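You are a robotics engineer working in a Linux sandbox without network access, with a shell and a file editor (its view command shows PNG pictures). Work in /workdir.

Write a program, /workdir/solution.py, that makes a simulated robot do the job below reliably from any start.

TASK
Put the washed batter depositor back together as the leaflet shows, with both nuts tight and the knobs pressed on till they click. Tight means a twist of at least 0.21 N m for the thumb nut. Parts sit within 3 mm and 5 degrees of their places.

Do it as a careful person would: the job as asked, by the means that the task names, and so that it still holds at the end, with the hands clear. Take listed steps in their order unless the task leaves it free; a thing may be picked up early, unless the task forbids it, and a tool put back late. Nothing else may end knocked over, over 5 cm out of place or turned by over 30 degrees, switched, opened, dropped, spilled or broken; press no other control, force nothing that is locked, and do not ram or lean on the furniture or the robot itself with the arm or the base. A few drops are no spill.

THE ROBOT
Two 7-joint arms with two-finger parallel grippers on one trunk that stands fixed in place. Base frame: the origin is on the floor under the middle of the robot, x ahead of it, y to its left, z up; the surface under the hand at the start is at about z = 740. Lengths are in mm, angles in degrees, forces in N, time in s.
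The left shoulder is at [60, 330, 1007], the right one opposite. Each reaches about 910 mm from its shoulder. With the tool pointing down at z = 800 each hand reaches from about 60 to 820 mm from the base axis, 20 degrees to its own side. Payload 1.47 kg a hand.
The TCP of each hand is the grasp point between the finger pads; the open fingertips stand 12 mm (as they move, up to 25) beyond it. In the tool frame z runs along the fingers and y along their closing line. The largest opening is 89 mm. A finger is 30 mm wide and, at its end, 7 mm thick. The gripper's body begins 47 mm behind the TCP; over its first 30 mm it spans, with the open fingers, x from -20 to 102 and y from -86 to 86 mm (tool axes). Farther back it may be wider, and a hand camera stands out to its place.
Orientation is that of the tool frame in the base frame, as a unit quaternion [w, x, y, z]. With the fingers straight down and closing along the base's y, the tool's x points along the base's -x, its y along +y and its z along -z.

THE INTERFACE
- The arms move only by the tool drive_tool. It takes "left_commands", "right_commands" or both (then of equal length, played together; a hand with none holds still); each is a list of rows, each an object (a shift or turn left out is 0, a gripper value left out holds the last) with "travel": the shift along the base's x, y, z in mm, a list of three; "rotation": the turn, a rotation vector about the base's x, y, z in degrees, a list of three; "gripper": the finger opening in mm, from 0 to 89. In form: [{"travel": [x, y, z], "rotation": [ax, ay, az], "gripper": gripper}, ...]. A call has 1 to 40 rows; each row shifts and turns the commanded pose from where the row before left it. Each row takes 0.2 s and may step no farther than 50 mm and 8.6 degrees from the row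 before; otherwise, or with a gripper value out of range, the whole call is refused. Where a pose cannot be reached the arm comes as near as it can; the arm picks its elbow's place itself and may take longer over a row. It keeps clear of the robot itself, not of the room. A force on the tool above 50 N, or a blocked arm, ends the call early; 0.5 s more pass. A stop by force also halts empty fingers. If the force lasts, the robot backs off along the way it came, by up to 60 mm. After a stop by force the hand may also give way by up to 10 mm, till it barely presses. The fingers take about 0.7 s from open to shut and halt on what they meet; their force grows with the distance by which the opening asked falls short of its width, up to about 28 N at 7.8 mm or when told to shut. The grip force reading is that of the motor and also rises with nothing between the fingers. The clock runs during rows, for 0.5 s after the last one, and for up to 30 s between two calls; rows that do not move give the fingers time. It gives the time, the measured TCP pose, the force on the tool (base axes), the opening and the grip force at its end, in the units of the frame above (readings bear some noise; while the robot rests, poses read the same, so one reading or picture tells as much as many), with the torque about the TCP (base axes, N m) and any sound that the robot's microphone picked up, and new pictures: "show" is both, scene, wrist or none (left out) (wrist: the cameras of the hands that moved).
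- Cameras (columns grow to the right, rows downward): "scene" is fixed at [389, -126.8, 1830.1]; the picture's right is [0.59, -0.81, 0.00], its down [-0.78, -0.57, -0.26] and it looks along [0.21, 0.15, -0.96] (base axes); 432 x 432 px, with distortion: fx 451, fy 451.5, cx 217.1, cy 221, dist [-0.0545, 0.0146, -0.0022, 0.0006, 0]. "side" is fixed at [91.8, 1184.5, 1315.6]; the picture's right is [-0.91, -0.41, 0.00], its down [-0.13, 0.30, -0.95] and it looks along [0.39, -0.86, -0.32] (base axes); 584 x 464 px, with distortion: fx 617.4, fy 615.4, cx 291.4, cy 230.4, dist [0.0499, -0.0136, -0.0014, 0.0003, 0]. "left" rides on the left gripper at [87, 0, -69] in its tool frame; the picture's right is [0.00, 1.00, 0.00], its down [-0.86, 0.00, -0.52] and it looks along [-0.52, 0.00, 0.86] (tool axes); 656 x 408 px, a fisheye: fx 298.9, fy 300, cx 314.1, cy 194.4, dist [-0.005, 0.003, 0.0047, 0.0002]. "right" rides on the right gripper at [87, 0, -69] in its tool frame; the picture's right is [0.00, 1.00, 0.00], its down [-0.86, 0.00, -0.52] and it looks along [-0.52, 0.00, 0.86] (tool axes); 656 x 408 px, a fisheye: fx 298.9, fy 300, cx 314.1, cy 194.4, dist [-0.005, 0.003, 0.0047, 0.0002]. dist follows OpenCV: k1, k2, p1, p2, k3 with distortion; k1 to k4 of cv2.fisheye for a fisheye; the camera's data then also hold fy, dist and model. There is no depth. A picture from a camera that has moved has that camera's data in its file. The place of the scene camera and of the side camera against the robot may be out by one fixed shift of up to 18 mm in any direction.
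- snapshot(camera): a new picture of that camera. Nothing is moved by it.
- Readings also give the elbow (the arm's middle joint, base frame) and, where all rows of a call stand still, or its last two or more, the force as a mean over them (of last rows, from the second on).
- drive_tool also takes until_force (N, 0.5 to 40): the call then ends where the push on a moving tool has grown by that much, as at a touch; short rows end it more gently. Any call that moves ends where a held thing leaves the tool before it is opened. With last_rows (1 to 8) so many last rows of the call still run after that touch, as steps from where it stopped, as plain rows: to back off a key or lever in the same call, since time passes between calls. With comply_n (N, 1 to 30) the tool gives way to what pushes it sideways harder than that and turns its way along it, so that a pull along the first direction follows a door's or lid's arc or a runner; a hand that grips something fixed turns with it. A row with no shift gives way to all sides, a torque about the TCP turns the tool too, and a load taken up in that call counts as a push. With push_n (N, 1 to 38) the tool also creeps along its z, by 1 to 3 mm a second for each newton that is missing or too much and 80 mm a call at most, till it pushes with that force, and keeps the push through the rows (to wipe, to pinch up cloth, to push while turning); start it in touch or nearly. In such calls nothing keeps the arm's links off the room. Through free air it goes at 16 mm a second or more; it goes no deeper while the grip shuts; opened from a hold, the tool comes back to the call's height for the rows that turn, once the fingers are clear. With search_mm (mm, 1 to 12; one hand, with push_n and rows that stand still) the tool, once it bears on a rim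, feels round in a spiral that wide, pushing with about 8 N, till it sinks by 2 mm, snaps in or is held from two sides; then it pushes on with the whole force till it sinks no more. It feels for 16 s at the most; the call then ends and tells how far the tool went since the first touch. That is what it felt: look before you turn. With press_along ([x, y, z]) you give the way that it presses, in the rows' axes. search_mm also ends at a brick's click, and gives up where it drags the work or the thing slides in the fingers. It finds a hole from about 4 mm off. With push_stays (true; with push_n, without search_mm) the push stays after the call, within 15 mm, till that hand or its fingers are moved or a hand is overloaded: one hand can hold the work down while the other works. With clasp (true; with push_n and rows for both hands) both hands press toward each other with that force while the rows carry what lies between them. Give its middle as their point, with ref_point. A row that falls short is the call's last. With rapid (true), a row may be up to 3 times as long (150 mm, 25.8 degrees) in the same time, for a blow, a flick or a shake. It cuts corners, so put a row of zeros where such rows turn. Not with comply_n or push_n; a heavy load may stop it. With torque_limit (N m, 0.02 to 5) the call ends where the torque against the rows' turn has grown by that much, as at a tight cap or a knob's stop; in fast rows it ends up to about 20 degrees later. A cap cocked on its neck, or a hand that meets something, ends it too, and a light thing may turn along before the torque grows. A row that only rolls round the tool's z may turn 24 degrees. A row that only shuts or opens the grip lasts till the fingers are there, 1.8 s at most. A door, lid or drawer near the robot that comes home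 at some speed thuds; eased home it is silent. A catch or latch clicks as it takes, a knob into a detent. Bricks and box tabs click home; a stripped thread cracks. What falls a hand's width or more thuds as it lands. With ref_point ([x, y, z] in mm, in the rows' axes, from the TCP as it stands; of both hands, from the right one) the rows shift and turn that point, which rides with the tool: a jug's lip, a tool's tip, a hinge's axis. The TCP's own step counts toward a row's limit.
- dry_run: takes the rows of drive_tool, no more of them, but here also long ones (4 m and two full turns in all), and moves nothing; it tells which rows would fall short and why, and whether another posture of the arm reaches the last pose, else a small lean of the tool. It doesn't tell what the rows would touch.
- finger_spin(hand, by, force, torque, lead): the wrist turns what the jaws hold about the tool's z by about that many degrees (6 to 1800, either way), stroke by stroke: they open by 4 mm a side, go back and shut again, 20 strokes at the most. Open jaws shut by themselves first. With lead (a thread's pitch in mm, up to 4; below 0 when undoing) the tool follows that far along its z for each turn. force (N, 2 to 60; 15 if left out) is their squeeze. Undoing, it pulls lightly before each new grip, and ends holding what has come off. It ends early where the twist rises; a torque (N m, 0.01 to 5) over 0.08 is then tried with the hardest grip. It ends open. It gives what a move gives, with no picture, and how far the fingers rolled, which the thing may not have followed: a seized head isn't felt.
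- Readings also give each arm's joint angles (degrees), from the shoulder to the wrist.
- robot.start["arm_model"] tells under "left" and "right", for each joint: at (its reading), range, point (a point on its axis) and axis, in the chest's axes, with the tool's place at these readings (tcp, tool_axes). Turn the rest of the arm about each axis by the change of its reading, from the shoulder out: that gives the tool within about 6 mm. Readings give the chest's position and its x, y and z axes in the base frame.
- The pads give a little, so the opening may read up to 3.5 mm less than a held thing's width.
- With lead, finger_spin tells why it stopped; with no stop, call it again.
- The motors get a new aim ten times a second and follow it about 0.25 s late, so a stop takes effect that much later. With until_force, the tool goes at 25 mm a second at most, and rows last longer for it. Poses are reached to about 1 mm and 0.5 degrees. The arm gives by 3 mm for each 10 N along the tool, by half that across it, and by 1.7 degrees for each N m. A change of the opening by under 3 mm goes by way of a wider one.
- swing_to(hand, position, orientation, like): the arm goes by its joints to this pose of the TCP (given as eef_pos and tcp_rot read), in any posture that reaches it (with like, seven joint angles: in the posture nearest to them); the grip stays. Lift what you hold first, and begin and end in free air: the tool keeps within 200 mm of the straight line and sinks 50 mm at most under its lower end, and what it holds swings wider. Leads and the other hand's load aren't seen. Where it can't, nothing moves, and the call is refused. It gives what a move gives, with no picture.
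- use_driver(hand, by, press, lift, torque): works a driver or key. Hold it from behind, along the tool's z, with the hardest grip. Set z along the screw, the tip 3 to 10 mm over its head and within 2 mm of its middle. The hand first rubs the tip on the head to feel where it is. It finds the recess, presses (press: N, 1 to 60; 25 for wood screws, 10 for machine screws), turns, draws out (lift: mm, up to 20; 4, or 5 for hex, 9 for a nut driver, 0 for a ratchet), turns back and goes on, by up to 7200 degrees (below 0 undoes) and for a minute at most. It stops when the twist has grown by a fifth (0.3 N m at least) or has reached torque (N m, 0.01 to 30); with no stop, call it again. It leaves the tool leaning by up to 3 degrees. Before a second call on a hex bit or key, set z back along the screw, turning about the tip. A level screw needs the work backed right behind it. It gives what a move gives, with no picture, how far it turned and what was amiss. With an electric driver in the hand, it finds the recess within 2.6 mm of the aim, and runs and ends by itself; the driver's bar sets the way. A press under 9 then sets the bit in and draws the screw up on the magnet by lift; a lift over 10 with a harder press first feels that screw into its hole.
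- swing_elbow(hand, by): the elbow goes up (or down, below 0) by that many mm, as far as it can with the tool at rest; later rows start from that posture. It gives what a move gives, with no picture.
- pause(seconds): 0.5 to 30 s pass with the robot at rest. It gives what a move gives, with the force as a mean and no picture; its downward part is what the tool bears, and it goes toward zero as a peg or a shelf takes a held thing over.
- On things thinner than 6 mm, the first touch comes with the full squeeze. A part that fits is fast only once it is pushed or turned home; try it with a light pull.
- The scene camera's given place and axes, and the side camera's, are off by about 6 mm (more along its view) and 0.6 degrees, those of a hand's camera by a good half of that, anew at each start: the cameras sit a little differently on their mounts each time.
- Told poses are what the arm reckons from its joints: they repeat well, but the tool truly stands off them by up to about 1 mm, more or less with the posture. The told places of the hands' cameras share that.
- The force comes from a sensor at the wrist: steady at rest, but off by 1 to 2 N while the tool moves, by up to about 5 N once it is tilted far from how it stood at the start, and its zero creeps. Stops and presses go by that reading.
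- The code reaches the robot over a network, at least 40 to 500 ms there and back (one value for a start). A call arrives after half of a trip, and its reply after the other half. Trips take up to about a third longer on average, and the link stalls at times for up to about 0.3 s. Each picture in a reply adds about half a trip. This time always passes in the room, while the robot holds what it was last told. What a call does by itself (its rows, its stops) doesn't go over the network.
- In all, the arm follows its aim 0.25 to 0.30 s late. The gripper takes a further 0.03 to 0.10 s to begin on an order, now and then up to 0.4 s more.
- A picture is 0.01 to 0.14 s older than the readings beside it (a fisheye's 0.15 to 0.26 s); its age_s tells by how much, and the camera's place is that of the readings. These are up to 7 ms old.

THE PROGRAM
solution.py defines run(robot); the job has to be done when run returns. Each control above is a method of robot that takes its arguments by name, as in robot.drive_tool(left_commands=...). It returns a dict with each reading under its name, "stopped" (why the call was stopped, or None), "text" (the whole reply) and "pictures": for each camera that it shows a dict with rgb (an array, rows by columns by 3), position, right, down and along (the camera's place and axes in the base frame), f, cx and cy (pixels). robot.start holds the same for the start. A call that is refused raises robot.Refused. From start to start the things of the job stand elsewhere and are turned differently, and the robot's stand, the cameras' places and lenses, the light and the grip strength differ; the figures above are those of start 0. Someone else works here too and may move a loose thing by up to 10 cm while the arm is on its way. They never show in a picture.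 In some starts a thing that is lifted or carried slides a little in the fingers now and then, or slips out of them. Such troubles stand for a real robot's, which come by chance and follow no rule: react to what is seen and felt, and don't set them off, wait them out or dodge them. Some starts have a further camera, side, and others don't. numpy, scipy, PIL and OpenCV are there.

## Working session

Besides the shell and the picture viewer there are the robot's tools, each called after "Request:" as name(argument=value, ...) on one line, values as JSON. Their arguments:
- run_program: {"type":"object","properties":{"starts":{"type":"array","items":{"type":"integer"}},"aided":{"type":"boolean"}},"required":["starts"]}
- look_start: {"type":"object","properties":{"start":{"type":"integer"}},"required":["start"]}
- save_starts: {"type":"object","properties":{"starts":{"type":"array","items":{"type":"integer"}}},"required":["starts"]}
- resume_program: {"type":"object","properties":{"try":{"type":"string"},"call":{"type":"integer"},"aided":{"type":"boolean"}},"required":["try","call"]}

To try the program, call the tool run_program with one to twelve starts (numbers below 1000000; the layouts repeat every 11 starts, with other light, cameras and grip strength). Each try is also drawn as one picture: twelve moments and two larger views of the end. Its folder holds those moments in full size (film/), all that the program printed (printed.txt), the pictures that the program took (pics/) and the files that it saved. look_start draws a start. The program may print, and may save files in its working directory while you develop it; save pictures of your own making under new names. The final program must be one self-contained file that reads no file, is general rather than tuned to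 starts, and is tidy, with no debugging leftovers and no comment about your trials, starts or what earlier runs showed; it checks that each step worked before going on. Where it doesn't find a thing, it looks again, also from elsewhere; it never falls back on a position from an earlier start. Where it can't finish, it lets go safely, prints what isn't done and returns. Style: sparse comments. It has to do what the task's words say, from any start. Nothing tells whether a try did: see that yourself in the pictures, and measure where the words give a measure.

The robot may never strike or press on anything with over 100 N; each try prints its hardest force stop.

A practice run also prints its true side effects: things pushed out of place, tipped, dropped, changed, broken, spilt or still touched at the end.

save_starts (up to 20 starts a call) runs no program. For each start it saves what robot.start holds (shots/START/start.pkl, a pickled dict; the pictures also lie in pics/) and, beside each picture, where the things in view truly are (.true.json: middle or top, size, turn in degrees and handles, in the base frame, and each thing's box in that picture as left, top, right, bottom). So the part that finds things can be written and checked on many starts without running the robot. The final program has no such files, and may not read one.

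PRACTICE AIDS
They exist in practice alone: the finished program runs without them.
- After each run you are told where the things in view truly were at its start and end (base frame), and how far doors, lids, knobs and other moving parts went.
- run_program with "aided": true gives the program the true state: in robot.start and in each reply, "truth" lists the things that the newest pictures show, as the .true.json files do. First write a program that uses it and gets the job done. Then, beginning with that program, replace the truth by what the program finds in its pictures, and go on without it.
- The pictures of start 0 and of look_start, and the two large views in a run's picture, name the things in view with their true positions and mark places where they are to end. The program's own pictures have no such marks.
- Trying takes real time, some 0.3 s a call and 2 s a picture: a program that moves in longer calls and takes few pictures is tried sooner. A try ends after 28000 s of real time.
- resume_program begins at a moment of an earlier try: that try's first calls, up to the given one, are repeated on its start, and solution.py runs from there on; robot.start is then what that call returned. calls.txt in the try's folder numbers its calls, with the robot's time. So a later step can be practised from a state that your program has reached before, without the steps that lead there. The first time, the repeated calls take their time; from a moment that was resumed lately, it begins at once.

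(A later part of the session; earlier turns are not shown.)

```bash
cd /workdir && cat src/d_room.py
```

```text
# ---------------------------------------------------------------- the room

CORNER, CELL, CELLS = np.array([120.0, -860.0]), 2.0, (520, 860)


def disc(diameter):
    return cv2.getStructuringElement(cv2.MORPH_ELLIPSE, (2 * int(diameter / 2) + 1,) * 2)


def cell_of(points):
    ij = np.rint((np.asarray(points)[..., :2] - CORNER) / CELL).astype(int)
    return np.clip(ij[..., 0], 0, CELLS[0] - 1), np.clip(ij[..., 1], 0, CELLS[1] - 1)


def footprint(points):
    return cv2.convexHull(np.int32(np.column_stack(cell_of(points)[::-1])))


def under(points, grow):
    """The cells under these points and round them."""
    mask = cv2.fillConvexPoly(np.zeros(CELLS, np.uint8), footprint(points), 1)
    return cv2.dilate(mask, disc(2 * grow / CELL)) > 0


def zone_round(point, reach):
    return point[0] - reach, point[0] + reach, point[1] - reach, point[1] + reach


class Part:
    def __init__(self, kind, T, score=0.0, slot=None):
        self.kind, self.shape, self.spec = kind, SHAPES[kind], SPECS[kind]
        self.T, self.score, self.slot, self.misses, self.relays = T, score, slot, 0, 0

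    @property
    def at(self):
        return apply(self.T, self.shape.middle)

    @property
    def points(self):
        return apply(self.T, self.shape.all_points)

    @property
    def fallen(self):
        return self.kind not in FLAT and lean_of(self.T) > 25

    @property
    def moves(self):
        """The ways in which its pose on the table is open."""
        if self.kind in FLAT:
            return SLIDE_AND_TURN
        if not 25 < lean_of(self.T) < 155:
            return SLIDE
        return np.vstack([SLIDE_AND_TURN, np.r_[0, 0, 0, unit(np.cross(UP, self.T[:3, 2]))]])

    def gone(self, view):
        """Whether the view plainly shows the mat where the part should be."""
        size = view.pixel(self.at)
        if size > 0.06 * self.shape.radius + 0.8 or not view.shows(self.at[None])[0]:
            return False
        points, normals = self.shape.outline(self.T, view.eye, 40)
        probes = points - (2.0 if self.kind == 'barrel' else 3.0) * normals
        return view.has('mat', probes).mean() > 0.62 and view.has(self.shape.colour, probes).mean() < 0.2

    def distance(self, other):
        return np.linalg.norm((self.at - other.at)[:2])

    def clashes(self, other):
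        room = 0.72 * (min(self.shape.radius, 40) + min(other.shape.radius, 40))
        return self.shape.colour == other.shape.colour and self.distance(other) < room

    def like(self, other):
        return self.kind == other.kind and self.T[:3, 2] @ other.T[:3, 2] > 0.7


class Room:
    """What stands on the table. Space is free where the mat has been seen through it."""
    LEVELS = np.array([3.0, 18.0, 33.0, 48.0])

    def __init__(self, frame):
        xs, ys = (CORNER[i] + 0.5 * CELL + np.arange(0, CELLS[i], 2) * CELL for i in (0, 1))
        self.voxels = np.stack(np.meshgrid(xs, ys, TABLE + self.LEVELS, indexing='ij'), -1).astype(np.float32)
        self.mat, self.seen = np.zeros((2,) + self.voxels.shape[:3], np.int16)
        self.frame, self.parts, self.toppled = frame, [], {'nozzle'}
        self.rails = np.zeros(CELLS, bool)

    def carve(self, view):
        uv = view.project(self.voxels)
        shown = sample(view.clear, uv) > 0
        self.seen += shown
        self.mat += shown & (sample(view.maps['mat'], uv) > 150)

    def vacate(self, part):
        if part.kind not in FLAT and part.points[:, 2].min() < TABLE + 4:
            self.mat[(under(part.points, 3) & ~self.beyond)[::2, ::2]] += 2

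    def chart(self):
        """Works out the heights of the fixtures and of what lies beyond the mat."""
        solid = np.uint8((self.mat < 2) & ((self.mat < 1) | (self.seen > 3))).repeat(2, 0).repeat(2, 1)
        foot = cv2.morphologyEx(solid[..., 0], cv2.MORPH_OPEN, disc(20))
        labels = cv2.connectedComponents(foot)[1]
        self.beyond = (labels > 0) & np.isin(labels, np.r_[labels[0], labels[-1], labels[:, 0], labels[:, -1]])
        self.fixture = foot > 0
        inside = np.nonzero((~self.beyond[70:330]).mean(0) > 0.5)[0]
        self.sides = CORNER[1] + CELL * inside[[0, -1]]
        beyond = np.uint8(self.beyond)
        near = cv2.dilate(beyond, np.ones((71, 71), np.uint8)) > 0
        low = np.float32((solid * (self.LEVELS + 12)).max(2) * (~near | (solid[..., 0] > 0)))
        for part in self.loose():
            if part.kind not in FLAT:
                low[under(part.points, 3)] = 0
        low[self.rails] = np.minimum(low[self.rails], REST_TOP)
        low[under(apply(self.frame, FRAME_TOPS[0]), 12)] = 0
        low = cv2.morphologyEx(cv2.morphologyEx(low, cv2.MORPH_CLOSE, disc(3)), cv2.MORPH_OPEN, disc(5))
        broad = cv2.dilate(cv2.morphologyEx(beyond, cv2.MORPH_OPEN, np.ones((91, 91), np.uint8)), disc(25)) > 0
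        leaning = np.minimum(12 + 2.1 * CELL * cv2.distanceTransform(beyond, cv2.DIST_L2, 5), 280)
        self.ground = np.where(self.beyond, np.where(broad, leaning, 240), low)
        self.ground[:, :inside[0]] = self.ground[:, inside[-1]:] = 330
        self.ground[:70] = 0

    def heights(self, without=None, parts=None):
        """The height of the top of things over each cell."""
        ground, things = np.float32(self.ground + TABLE), np.zeros(CELLS, np.float32)
        if without and without.slot is None and without.kind in FLAT:
            ground[under(without.points, 45) & ~self.beyond] = TABLE
        elif without and without.slot is None:
            ground[under(without.points, 8) & ~self.fixture] = TABLE
        solids = [apply(self.frame, solid) for solid in FRAME_EDGES.solids]
        solids += [apply(p.T, solid) for p in parts or self.parts if p is not without for solid in p.shape.bulk]
        for points in sorted(solids, key=lambda points: points[:, 2].max()):
            cv2.fillConvexPoly(things, footprint(points), points[:, 2].max())
        return np.maximum(ground, things)

    def hidden(self, point, eye):
        """Whether the depositor stands between the eye and a point."""
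        top = max([SHELF] + [p.spec.seat + p.shape.height for p in self.parts if p.slot is not None])
        line = apply(np.linalg.inv(self.frame), np.linspace(point, eye, 80))
        return ((abs(line[:, 0]) < 31) & (abs(line[:, 1]) < 139) & (line[:, 2] < top + 3)).any()

    def loose(self, kind=None):
        return [p for p in self.parts if p.slot is None and kind in (None, p.kind)]

    def open_slots(self, kind):
        return [s for s in SPECS[kind].slots if not any(p.kind == kind and p.slot == s for p in self.parts)]

    def missing(self, kind):
        return len(self.open_slots(kind)) > sum(p.misses < 2 for p in self.loose(kind))

    def spot(self, view, kind, level, zone, aloft=False):
        """The round parts of a kind that the view shows on the mat, or aloft on something at this level."""
        shape, rests = SHAPES[kind], [(0, 0)]
        if kind in self.toppled:
            rests += [(lean, bearing) for lean in SPECS[kind].leans for bearing in range(0, 360, 15 if lean < 180 else 360)]

        def possible(at):
            barred = self.fixture if shape.colour == 'white' else self.beyond
            return aloft or not (barred[cell_of(at)] or self.hidden(at, view.eye))

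        hits = [(score, T) for lean, bearing in rests
                for score, T in search(view, shape, shape.resting(level, lean, bearing), zone, 0.42 if lean else 0.5)
                if possible(apply(T, shape.middle))]
        tried = []
        for score, T in sorted(hits, key=lambda hit: -hit[0]):
            part = Part(kind, T)
            if sum(part.clashes(p) and part.like(p) for p in tried) < 3:
                part.T, match = fit(shape, T, [view], part.moves, stiff=0.1 if part.fallen else 0.02)
                part.score = score + match - 0.1 * view.pixel(part.at) - 0.12 * part.fallen
                if kind == 'barrel' and part.fallen:
                    part.score += 0.5 * (fit(GLASS, part.T, [view], reaches=(1,))[1] - 0.5)
                tried.append(part)
        return [part for part in tried if part.score > 1.1]

    def weigh(self, part, views):
        """Refines a find with the nearest views that show it, and rates it by how well they all agree."""
        views = [view for view in views if view.shows(part.points[::9]).mean() > 0.8 and not self.hidden(part.at, view.eye)]
        views = sorted(views, key=lambda view: view.pixel(part.at))[:4]
        if len(views) > 1:
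            part.T, match = fit(part.shape, part.T, views, part.moves, (5, 2.5, 1), 0.1)
            part.score = 0.5 * part.score + match

    def merge(self, found, views):
        """Takes in what was found, and drops what the views show not to be there."""
        for part in self.loose():
            if any(view.pixel(part.at) < 1.2 and view.shows(part.at[None])[0] for view in views):
                part.score = min(part.score, 1.3)
        fresh, kept = [], []
        for part in sorted(found, key=lambda p: -p.score):
            if sum(part.clashes(p) and part.like(p) for p in fresh) < 3:
                self.weigh(part, views)
                fresh.append(part)
        for part in sorted(self.loose() + fresh, key=lambda p: -p.score):
            rival = next((p for p in kept if p.clashes(part)), None)
            if rival:
                rival.misses, rival.relays = max(rival.misses, part.misses), max(rival.relays, part.relays)
            elif not any(part.gone(view) for view in views):
                kept.append(part)
        self.parts = [p for p in self.parts if p.slot is not None] + kept

    def notice(self, views, zone=ZONE):
        """Brings the list of loose round parts up to date from views that show the same state."""
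        level, kinds = self.frame[2, 3], [k for k in SPECS if k not in FLAT and self.open_slots(k)]
        self.merge([p for view in views for kind in kinds for p in self.spot(view, kind, level, zone)], views)
        kinds = [k for k in kinds if self.missing(k) and k not in self.toppled]
        if kinds:
            self.toppled.update(kinds)
            self.merge([p for view in views for kind in kinds for p in self.spot(view, kind, level, zone)], views)
        self.chart()

    def in_slot(self, kind, seat, views):
        """The pose of the part that the views show at a seat or not far above it, or None."""
        shape, moves, found = IN_PLACE.get(kind, SHAPES[kind].face), np.eye(6)[:3] * [[0.3], [0.3], [1]], []
        for height in np.arange(0, min(SPECS[kind].entry, 30) + 5, 4):
            T, match = fit(shape, raised(seat, height), views, moves, (3, 1.5, 0.7), stiff=1.0)
            colour = max(view.has(SHAPES[kind].colour, apply(T, BARE[kind])).mean() for view in views)
            found.append((match + 0.3 * colour - 0.004 * height, match, colour, T))
        _, match, colour, T = max(found, key=lambda f: f[0])
        log('  in slot', kind, (T - seat)[:3, 3], match, colour)
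        return T if match > 0.45 and colour > 0.42 and np.linalg.norm((T - seat)[:2, 3]) < 3 else None

    def notice_aloft(self, kind, views):
        """Seeks parts that have fallen onto the depositor or into their places."""
        for slot in self.open_slots(kind):
            seat = self.frame @ pose((0, slot, SPECS[kind].seat))
            T = self.in_slot(kind, seat, views)
            if T is not None:
                home = abs((T - seat)[2, 3]) < 2.5 and kind not in FASTENERS
                part = Part(kind, seat, slot=slot) if home else Part(kind, T, 2.0)
                part.misses = max([p.misses for p in self.loose(kind) if p.clashes(part)], default=0)
                self.parts = [p for p in self.parts if p.kind != kind or not p.clashes(part)] + [part]
        if kind in FLAT or not self.missing(kind):
            return
        fitted, found = [p for p in self.parts if p.slot is not None], []
        for level in [SHELF] + [p.spec.seat + p.shape.height for p in fitted if p.kind in FLAT]:
            for view in views:
                for part in self.spot(view, kind, self.frame[2, 3] + level, zone_round(self.frame[:3, 3], 150), True):
                    x, y, _ = apply(np.linalg.inv(self.frame), part.at)
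                    if abs(x) < 30 and abs(y) < 138 and part.score > 1.4 and not any(part.clashes(p) for p in fitted):
                        found.append(part)
        self.merge(found, views)

    def notice_flat(self, kind, views, levels=(REST_TOP,)):
        """Seeks the plate or the bar, lying at one of these heights above the mat."""
        shape, found = SHAPES[kind], []
        barred = self.beyond | under(apply(self.frame, FRAME_TOPS[1]), 0)
        for view in views:
            for level in levels:
                for T in search_flat(view, shape, self.frame[2, 3] + level, lambda points: barred[cell_of(points)]):
                    T, match = fit(shape.face, T, [view], SLIDE_AND_TURN, (6, 3, 1.5, 1))
                    inside = apply(T, BARE[kind])
                    shade = sample(view.image, view.project(inside))[:, 0]
                    own = (shade < 0.62) == (kind == 'bar')
                    if view.has('mat', inside).mean() < 0.2 and own.mean() > 0.8 and not barred[cell_of(T[:3, 3])]:
                        found.append(Part(kind, T, match - shade.std() / shade.mean()))
        found = sorted(found, key=lambda p: -p.score)[:8]
        for part in found:
            near = sorted(views, key=lambda view: view.pixel(part.at) - view.shows(part.points).mean())[:3]
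            part.T, match = fit(shape.face, part.T, near, SLIDE_AND_TURN, (4, 2, 1))
            part.score = (part.score + match) / 2
        log('flat', [(round(p.score, 2), p.at, turn_of(p.T[:3, :3])[2].round(1)) for p in sorted(found, key=lambda p: -p.score)[:8]])
        best = max(found, key=lambda p: p.score, default=None)
        if best and best.score > 0.5:
            best.score += 1
            best.misses = max([p.misses for p in self.loose(kind) if p.clashes(best)], default=0)
            self.parts = [p for p in self.parts if p.kind != kind or not p.clashes(best) and p.misses] + [best]
            self.rails |= under(best.points, 20)
            self.chart()
```

```bash
cd /workdir && cat src/e_plan.py src/f_job.py
```

```text
# ---------------------------------------------------------------- planning

# tool: its pose in the part's frame; lean: that of the part when it is set down; price: of setting it down
Grip = namedtuple('Grip', 'width tool lean price')
Plan = namedtuple('Plan', 'cost arm part grip pick opening place slot avoid', defaults=(None, None, None))
BEARINGS = np.array([pose(turn=spin(UP * a)) for a in np.arange(-180.0, 180.0, 7.5)])
HALF_TURN = BEARINGS[0]
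LIFT = 95.0


def hand_points(opening, step=3.5):
    fingers, body = gripper_boxes(opening)
    return (np.vstack([skin(box, step if i % 4 < 2 else 2 * step) for i, box in enumerate(fingers)]),
            np.vstack([skin(box, 3.2 * step) for box in body]))


def sunk(heights, tools, points):
    """For each tool pose, how deep the points lie under the tops of things."""
    world = points @ tools[:, :3, :3].transpose(0, 2, 1) + tools[:, None, :3, 3]
    return (heights[cell_of(world)] - world[..., 2]).max(1)


def grown(heights, by):
    return cv2.dilate(heights, disc(2 * by / CELL))


def strain(arm, tools, rise):
    """Rates tool poses, and the same poses higher up, for the arm's reach and the room for its elbow."""
    cost, psi = np.zeros(len(tools)), np.degrees(np.arctan2(tools[:, 0, 1], -tools[:, 1, 1]))
    for T in (tools, raised(tools, rise)):
        far, bearing, wrist, elbow = arm.reaches(T)
        roll = abs(wrap(psi - bearing))
        bend = np.degrees(np.arccos((unit(wrist - elbow) * T[:, :3, 2]).sum(1)))
        cost += np.maximum(far - 615, 0) / 25 + np.maximum(far - 636, 0) / 4 + np.maximum(roll - 110, 0) / 50 + np.maximum(30 - bend, 0) / 20
        cost[(far > REACH) | (far < 290) | (roll > 152)] = np.inf
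        cost[np.maximum(arm.sign * elbow[:, 1], arm.sign * wrist[:, 1]) > arm.elbow_limit + 25] = np.inf
        for point in (T[:, :3, 3], wrist):
            cost[np.linalg.norm((point - arm.other.rest[:3, 3])[:, :2], axis=1) < 240] = np.inf
    return cost


class Space:
    """Rates tool poses for how crowded the hand would be and how hard the arm would find them."""

    def __init__(self, heights, margin=0.0):
        heights = heights + np.float32(margin * (heights > TABLE + 1))
        self.maps = [grown(heights, by) for by in (0, 2, 4, 8, 14)]
        self.wide = cv2.dilate(heights, np.ones((51, 51), np.uint8))

    def rate(self, arm, tools, opening, rise):
        cost = strain(arm, tools, rise)
        _, _, wrist, elbow = arm.reaches(tools)
        for point in (wrist, 0.7 * wrist + 0.3 * elbow):
            cost[self.wide[cell_of(point)] > point[:, 2] - 65] = np.inf
        fingers, body = hand_points(opening) if np.isfinite(cost).any() else (None, None)
        for points, lower, prices in ((fingers, 0, (100, 6, 2, 0.6, 0.2)), (body, 5, (100, 100, 20, 3, 0.6))):
            close = np.nonzero(cost < 100)[0]
            for heights, price in list(zip(self.maps, prices))[::-1]:
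                close = close[sunk(heights, tools[close], points) > -lower] if len(close) else close
                cost[close] += price
        return cost

    def blind(self, tools, target):
        """Whether something stands between the camera and the target as the hand comes down."""
        eyes = (raised(tools, 30) @ CAMERA_MOUNT)[:, :3, 3]
        line = target + (eyes[:, None] - target) * np.linspace(0.15, 0.9, 16)[:, None]
        return (self.maps[2][cell_of(line)] > line[..., 2]).any(1)


def grips(part, level):
    """The grips worth trying on a part as it lies, each with its tool poses and a price for the tool's tilt."""
    kind, spec, lean = part.kind, part.spec, lean_of(part.T)
    if not part.fallen:
        at = apply(part.T, UP * spec.grip)
        stances = part.T @ BEARINGS[[0, 24]] if kind in FLAT else pose(at - UP * spec.grip) @ BEARINGS
        for tilt in range(-12, 43, 6):
            limits = [(tilt, spec.grip - spec.floor), (tilt, max(at[2] - level, 4))]
            tool = hold(kind, spec.width, spec.grip, tilt, limits)
            if tool is not None:
                yield Grip(spec.width, tool, 0, 16 if kind == 'nozzle' else 7), stances @ tool, abs(tilt) / 15 + (tilt < 0)
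        return
    width, height = FALLEN_GRIPS[kind]
    at, axis = apply(part.T, UP * height), part.T[:3, 2]
    if lean > 155:
        lies = [(180, pose(at + UP * height, spin([0, 180, 0])) @ BEARINGS)]
        targets = [(90, 20), (104, 23)]
    else:
        T = pose(part.T[:3, 3], spin(UP * np.degrees(np.arctan2(axis[1], axis[0]))) @ spin([0, lean, 0]))
        lies = [(lean, T[None]), (-lean, (T @ HALF_TURN)[None])]
        targets = [(0, 16 if kind == 'nozzle' else 7), (lean, 26)] + [(9, 10), (17, 14)] * (kind != 'nozzle')
    body = hand_points(width, 8)[1]
    for before, stances in lies:
        for tilt in range(-30, 61, 6):
            for after, price in [(sign * a, price) for a, price in targets for sign in ((1, -1) if a else (1,))]:
                own, rest = tilt + before, part.shape.resting(0, after)
                then, room = wrap(own - after), apply(rest, UP * height)[2] - spec.floor * (kind == 'nozzle' and not after)
                tool = hold(kind, width, height, own, [(tilt, at[2] - level), (then, room)]) if -50 < then < 81 else None
                if tool is not None and apply(rest @ tool, body)[:, 2].min() > 7:
                    awkward = sum(max(t - 40, 0) / 12 + max(-t, 0) / 14 for t in (tilt, then))
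                    yield Grip(width, tool, after, price), stances @ tool, awkward


def seat_of(arm, kind, slot):
    return arm.frame @ pose((0, slot, SPECS[kind].seat))


def placing(space, arm, kind, grip, T, fitting):
    """The cheapest tool pose that sets a part down as in the pose T, however turned."""
    spec, at = SPECS[kind], T[:3, 3] * [1, 1, 0]
    tools = (T @ BEARINGS[[0, 24]] if kind in FLAT else pose(at) @ BEARINGS @ pose(-at) @ T) @ grip.tool
    low = raised(tools, spec.entry if fitting and kind == 'ring' else 0.5)
    cost = space.rate(arm, low, grip.width + 7, spec.entry + 4 if fitting else 30)
    if fitting and kind == 'nut':
        cost += abs(wrap(np.degrees(np.arctan2(tools[:, 0, 1], -tools[:, 1, 1])) - arm.reaches(tools)[1] - 100)) / 10
    return cost.min(), tools[cost.argmin()]


def plans(heights, arms, part, slots):
    """Ways to bring a part to one of the slots, or else to a free spot that is yet to be chosen."""
    taking, setting, out = Space(heights, 4), Space(heights), []
    doubt = 4 * part.misses + 5 * max(0, 1.3 - part.score)
    upright = next(grip for grip, _, awkward in grips(Part(part.kind, pose(UP * TABLE)), TABLE) if not awkward)
    later = min([placing(setting, arm, part.kind, upright, seat_of(arm, part.kind, slot), True)[0] for arm in arms for slot in slots] + [20 * len(slots)])
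    for arm in arms:
        for grip, tools, awkward in grips(part, arm.frame[2, 3]):
            extra = 0.3 * np.linalg.norm(tools[:, :3, :3] - arm.tool[:3, :3], axis=(1, 2)) + 3 * taking.blind(tools, part.at)
            best = (np.inf,)
            for gap, price in ((11, 0.0), (6, 0.8)):
                if best[0] > 2:
                    cost = taking.rate(arm, tools, grip.width + gap, LIFT) + extra + price
                    best = min(best, (cost.min(), grip.width + gap, cost.argmin()))
            if best[0] > 60:
                continue
            plan = Plan(best[0] + awkward + doubt + 0.5 * arm.parked, arm, part, grip, tools[best[2]], best[1])
            direct = not grip.lean and (part.kind == 'nozzle' or not part.fallen)
            if direct and np.degrees(np.arccos(-grip.tool[2, 2])) < part.spec.tilt + 1:
                for slot in slots:
                    cost, place = placing(setting, arm, part.kind, grip, seat_of(arm, part.kind, slot), True)
                    out.append(plan._replace(cost=plan.cost + cost, place=place, slot=slot))
            if part.kind not in FLAT:
                out.append(plan._replace(cost=plan.cost + grip.price + later + 4 * part.relays))
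    return [plan for plan in out if plan.cost < 90]


def leftover(options, chosen, slots):
    """What it would cost to bring the other parts to the slots that the chosen plan leaves."""
    parts, slots = list({plan.part for plan in options} - {chosen.part}), [s for s in slots if s != chosen.slot]
    costs = np.full((len(parts), len(slots)), 30.0)
    for plan in options:
        for i, slot in enumerate(slots):
            if plan.part in parts and plan.slot in (slot, None):
                costs[parts.index(plan.part), i] = min(costs[parts.index(plan.part), i], plan.cost)
    return costs[linear_sum_assignment(costs)].sum()


def detour(arm, heights, start, goal, points):
    """The corners of a way that keeps a load low and over bare mat as far as may be."""
    coarse = cv2.dilate(heights, np.ones((5, 5), np.uint8))[::5, ::5] - TABLE
    spread = np.vstack([points @ T[:3, :3].T for T in (start, goal)])
    radius, above = np.hypot(*spread[:, :2].T), spread[:, 2] - spread[:, 2].min()
    floor = np.max([cv2.dilate(coarse, disc((r + 40) / 5)) - above[radius >= r].min() for r in np.arange(0, radius.max(), 22)], 0)
    price = 1 + floor / 25 + 3 * (cv2.dilate(coarse, disc(9)) > 1)
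    ends, spots = np.array([start[:2, 3], goal[:2, 3]]), block(np.arange(420, 830, 30), np.arange(-600, 661, 30), [0])[:, :2]
    far = np.linalg.norm(spots - arm.shoulder[:2], axis=1)
    usable = (far > 380) & (far < np.linalg.norm(ends - arm.shoulder[:2], axis=1).max())
    usable &= np.linalg.norm(spots - arm.other.rest[:2, 3], axis=1) > 260
    usable &= np.linalg.norm(spots[:, None] - ends, axis=2).sum(1) < np.linalg.norm(ends[1] - ends[0]) + 300
    spots = np.vstack([ends, spots[usable]])
    legs = spots - spots[:, None]
    i, j = cell_of(spots[:, None, None] + legs[:, :, None] * np.linspace(0.02, 0.98, 25)[:, None])
    lengths = np.linalg.norm(legs, axis=2)
    cost = price[i // 5, j // 5].mean(2) * lengths + 40 * (lengths > 0)
    first, second = np.unravel_index((cost[0][:, None] + cost + cost[1]).argmin(), cost.shape)
    return spots[list(dict.fromkeys([0, first, second, 1]))]


def route(arm, heights, start, goal, points, low=False):
    """Rows from over the start to over the goal that keep the points, given in the tool frame, above everything.

    They run straight and level; or low, so that a load that slips does not fall far."""
    wide, close = grown(heights, 22), grown(heights, 6)
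    corners = detour(arm, heights, start, goal, points) if low else np.array([start[:2, 3], goal[:2, 3]])
    line, gone = arm.sweep([start, goal], 10), np.r_[0, np.cumsum(np.linalg.norm(np.diff(corners, axis=0), axis=1))]
    turns = [start] + [line[int(len(line) * part / (gone[-1] + 1))] for part in gone[1:-1]] + [goal]
    keys = [pose((*corner, TABLE), T[:3, :3]) for corner, T in zip(corners, turns)]
    flat = keys[:1] + arm.sweep(keys, 20)
    apart = abs(np.arange(len(flat))[:, None] - np.arange(len(flat)))
    need = np.zeros(len(flat))
    need[[0, -1]] = (start[2, 3] - TABLE, goal[2, 3] - TABLE) if low else min(start[2, 3], goal[2, 3]) - TABLE
    while need.max() < 480:
        need = (need - 18 * low * np.maximum(apart - 1, 0)).max(1)
        poses = np.array([arm.drawn_in(raised(T, by)) for T, by in zip(flat, need)])
        lack = sunk(wide, poses, points) + 18
        if lack.max() < 0:
            legs = np.array(arm.sweep([start, poses[0]], 20) + arm.sweep([poses[-1], goal], 20))
            if sunk(close, legs, points).max() <= max(sunk(close, np.array([start, goal]), points).max(), -5) + 2:
                return list(poses) if low else [poses[0]] + arm.sweep([poses[0], poses[-1]])
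            lack[[0, -1]] = 20
        need += np.clip(lack + 3, 0, 45)
    return None


# ---------------------------------------------------------------- getting about and looking round

# held: the part's pose in the tool frame; seen: that pose as the camera made it out
Load = namedtuple('Load', 'part grip held seen')


class Robot:
    """The two arms and what they know of the room."""

    def __init__(self, robot):
        self.robot, self.last = robot, robot.start
        self.arms = (Arm(self, 'right'), Arm(self, 'left'))
        self.room, self.views, self.load, self.busy = None, [], None, None

    def outline(self, opening, part=None, held=None):
        points = hand_points(opening, 8)
        return np.vstack(points + (apply(held, part.shape.all_points),) if part else points)

    def travel(self, arm, goal, opening=None):
        """Takes the tool to the goal over the top of things, with the other arm out of the way."""
        if self.busy not in (None, arm):
            self.park()
        self.busy, start, step = arm, arm.tool, 25 if self.load else 40
        if np.linalg.norm((goal - start)[:2, 3]) > 8 or np.linalg.norm((goal - start)[:3, :3]) > 0.1:
            part, held = (self.load.part, self.load.held) if self.load else (None, None)
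            points = self.outline(max(arm.width, opening or 0), part, held)
            poses = route(arm, self.room.heights(part), start, goal, points, low=bool(part))
            if poses is None:
                raise Trouble('no clear way')
            arm.glide(poses[0], step)
            arm.follow(poses[1:])
        if opening and opening != arm.opening:
            arm.grip(opening)
        arm.glide(goal, step)

    def park(self):
        arm = self.busy
        self.travel(arm, arm.rest)
        if np.abs(arm.reading('joint angles') - REST_JOINTS).max() > 45:
            arm.swing_to(REST_JOINTS)
        arm.parked, self.busy = True, None

    def look(self, arm):
        view = arm.look()
        self.room.carve(view)
        return view

    def vantage(self, spot, arms=None):
        """An arm, and a pose of its tool, from which the camera looks down on a spot."""
        heights, points = grown(self.room.heights(), 26), self.outline(89)
        for back in range(40, 260, 20):
            for arm in sorted(arms or self.arms, key=lambda arm: -arm.sign * spot[1]):
                way = unit((spot - arm.shoulder) * [1, 1, 0])
                for height in (235, 290):
                    T = pose((*(spot - back * way)[:2], TABLE + height), tool_axes(np.degrees(np.arctan2(way[1], way[0])), 31))
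                    if strain(arm, T[None], 0)[0] < 0.6 and sunk(heights, T[None], points)[0] < -20:
                        return arm, T
        return None, None

    def look_down(self, spot, arms=None):
        """A view of the spot from above, in a list that is empty if the hand can't get there."""
        arm, T = self.vantage(np.array([*spot[:2], TABLE]), arms)
        if arm is None:
            return []
        try:
            self.travel(arm, T, 89)
        except Trouble:
            return []
        return [self.look(arm)]

    def seek(self, kind, near):
        """Looks over the mat, outward from a point, till enough parts of the kind are known."""
        spots = block((400, 590, 790), np.arange(self.room.sides[0] + 110, self.room.sides[1] - 50, 190), [TABLE])
        views = []
        for spot in [near] + sorted(spots, key=lambda spot: np.linalg.norm((spot - near)[:2])):
            if not self.room.missing(kind):
                return
            view = self.look_down(spot)
            views = views[-2:] + view
            self.room.notice(view)
            if view and self.room.missing(kind):
                self.room.notice_aloft(kind, view)
            if kind in FLAT and self.room.missing(kind) and len(views) > 1:
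                self.room.notice_flat(kind, views, (REST_TOP, 0))
            log('  seek', kind, spot[:2], [(p.at, round(lean_of(p.T)), round(p.score, 2)) for p in self.room.loose(kind)])

    def free_spots(self, near, heights):
        """Places on the mat with room round them, the roomiest and nearest to a point first."""
        room = cv2.distanceTransform(np.uint8(heights < TABLE + 1), cv2.DIST_L2, 5) * CELL
        spots = block(np.arange(380, 640, 10.0), np.arange(-420, 421, 10.0), [0.0])
        worth = np.minimum(room[cell_of(spots)], 110) - 0.15 * np.linalg.norm(spots[:, :2] - near, axis=1)
        best = []
        for spot in spots[np.argsort(-worth)]:
            if room[cell_of(spot)] > 40 and len(best) < 30 and all(np.linalg.norm(spot - other) > 35 for other in best):
                best.append(spot)
        return best

    def find_frame(self):
        found = [fit(FRAME_EDGES, T, self.views, SLIDE_AND_TURN, (12, 8, 5, 4))
                 for view in self.views for yaw in (0, -6, 6, -12, 12, -18, 18)
                 for _, T in search(view, FRAME, FRAME.resting(TABLE + 6.9, 0, yaw), (440, 860, -400, 400), 0.45)[:3]]
        T, match = max(found, key=lambda f: f[1], default=(None, 0))
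        log('frame', [(round(m, 2), T[:2, 3]) for T, m in sorted(found, key=lambda f: -f[1])[:3]])
        return T if match > 0.4 else None

    def rechart(self, frame):
        self.room = Room(frame)
        for view in self.views:
            self.room.carve(view)
        self.room.chart()
        for arm, edge in zip(self.arms, self.room.sides):
            arm.elbow_limit = max(arm.sign * edge - 140, 335)
            arm.rest[1, 3] = arm.sign * np.clip(arm.sign * edge - 200, 270, 330)

    def feel_table(self, arm):
        """Touches the mat at a free spot. Gives its height, and views of the fingers over it."""
        def over(spot, height):
            return pose(spot + UP * (TABLE + height), tool_axes(arm.reaches(pose(spot + UP * 800, tool_axes(0, 0)))[1], 0))

        space = Space(self.room.heights())
        spots = [spot for spot in self.free_spots((560, self.room.frame[1, 3] + arm.sign * 120), space.maps[0])
                 if space.rate(arm, over(spot, 27)[None], 30, 170)[0] < 0.5]
        for spot in spots[:4]:
            self.travel(arm, over(spot, 190))
            views = []
            for opening in (89, 60, 30):
                arm.grip(opening)
                views.append(self.look(arm))
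            if views[0].has('mat', circle(32, TABLE, *spot[:2])).mean() < 0.7:
                continue
            arm.glide(over(spot, 48))
            touched = arm.shift(-UP * 36, 1.2, until_force=3)
            level = arm.tool[2, 3] - fingertip(arm.width)
            log('level', level)
            arm.shift(UP * 130)
            if touched and abs(level - TABLE) < 8:
                return level, views
        raise Trouble('the table was not found')

    def set_up(self, arm):
        """Finds how the arm's camera sits, and where the frame and the table are for this arm."""
        s, (x, y) = arm.sign, self.room.frame[:2, 3]
        own = s * np.clip(s * y, -30, 400)
        for higher in (0, 25, -15):
            views = []
            for at, psi, tilt in (((x - 135, own + s * 50, 1000), -s * 150, 0), ((x - 110, own + s * 40, 985), -s * 100, 10),
                                  ((x - 45, own + s * 40, 980), -s * 45, 30), ((x - 25, own, 965), 0, 31),
                                  ((x - 60, own + s * 20, 950), s * 80, 0)):
                self.travel(arm, pose(at + UP * higher, tool_axes(psi, tilt)), 89)
                views.append(self.look(arm))
            self.room.chart()
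            others = [self.views[self.arms.index(arm)]]
            for spot in ((x + 130, y + s * 110), (x + 50, y + s * 340)):
                others += self.look_down(spot, [arm])
                self.room.chart()
            start = self.room.frame.copy()
            start[2, 3], fingers = self.feel_table(arm)
            arm.fix, arm.frame, agree = calibrate(start, views, fingers)
            log('cal', arm.fix[:3, 3], arm.frame[:3, 3], turn_of(arm.frame[:3, :3])[2], agree)
            if agree > 0.75:
                for view in others:
                    view.mount(arm.fix)
                    view.mask_hand()
                self.views += views + others[1:] + fingers[:1]
                return
        raise Trouble('the frame could not be measured')

    def survey(self):
        self.views = [View(self.last['pictures'][arm.side], arm.width) for arm in self.arms]
        frame = self.find_frame()
        for arm in self.arms:
            if frame is None:
                arm.glide(pose(arm.tool[:3, 3] + [110, 0, 0], tool_axes(180, -20)))
                self.views.append(arm.look())
                frame = self.find_frame()
        if frame is None:
            raise Trouble('the frame was not found')
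        self.rechart(frame)
        self.busy = self.arms[1]
        for arm in self.arms:
            self.set_up(arm)
        self.rechart(self.arms[0].frame)
        self.room.notice(self.views)
        for kind in FLAT:
            self.room.notice_flat(kind, self.views)
```

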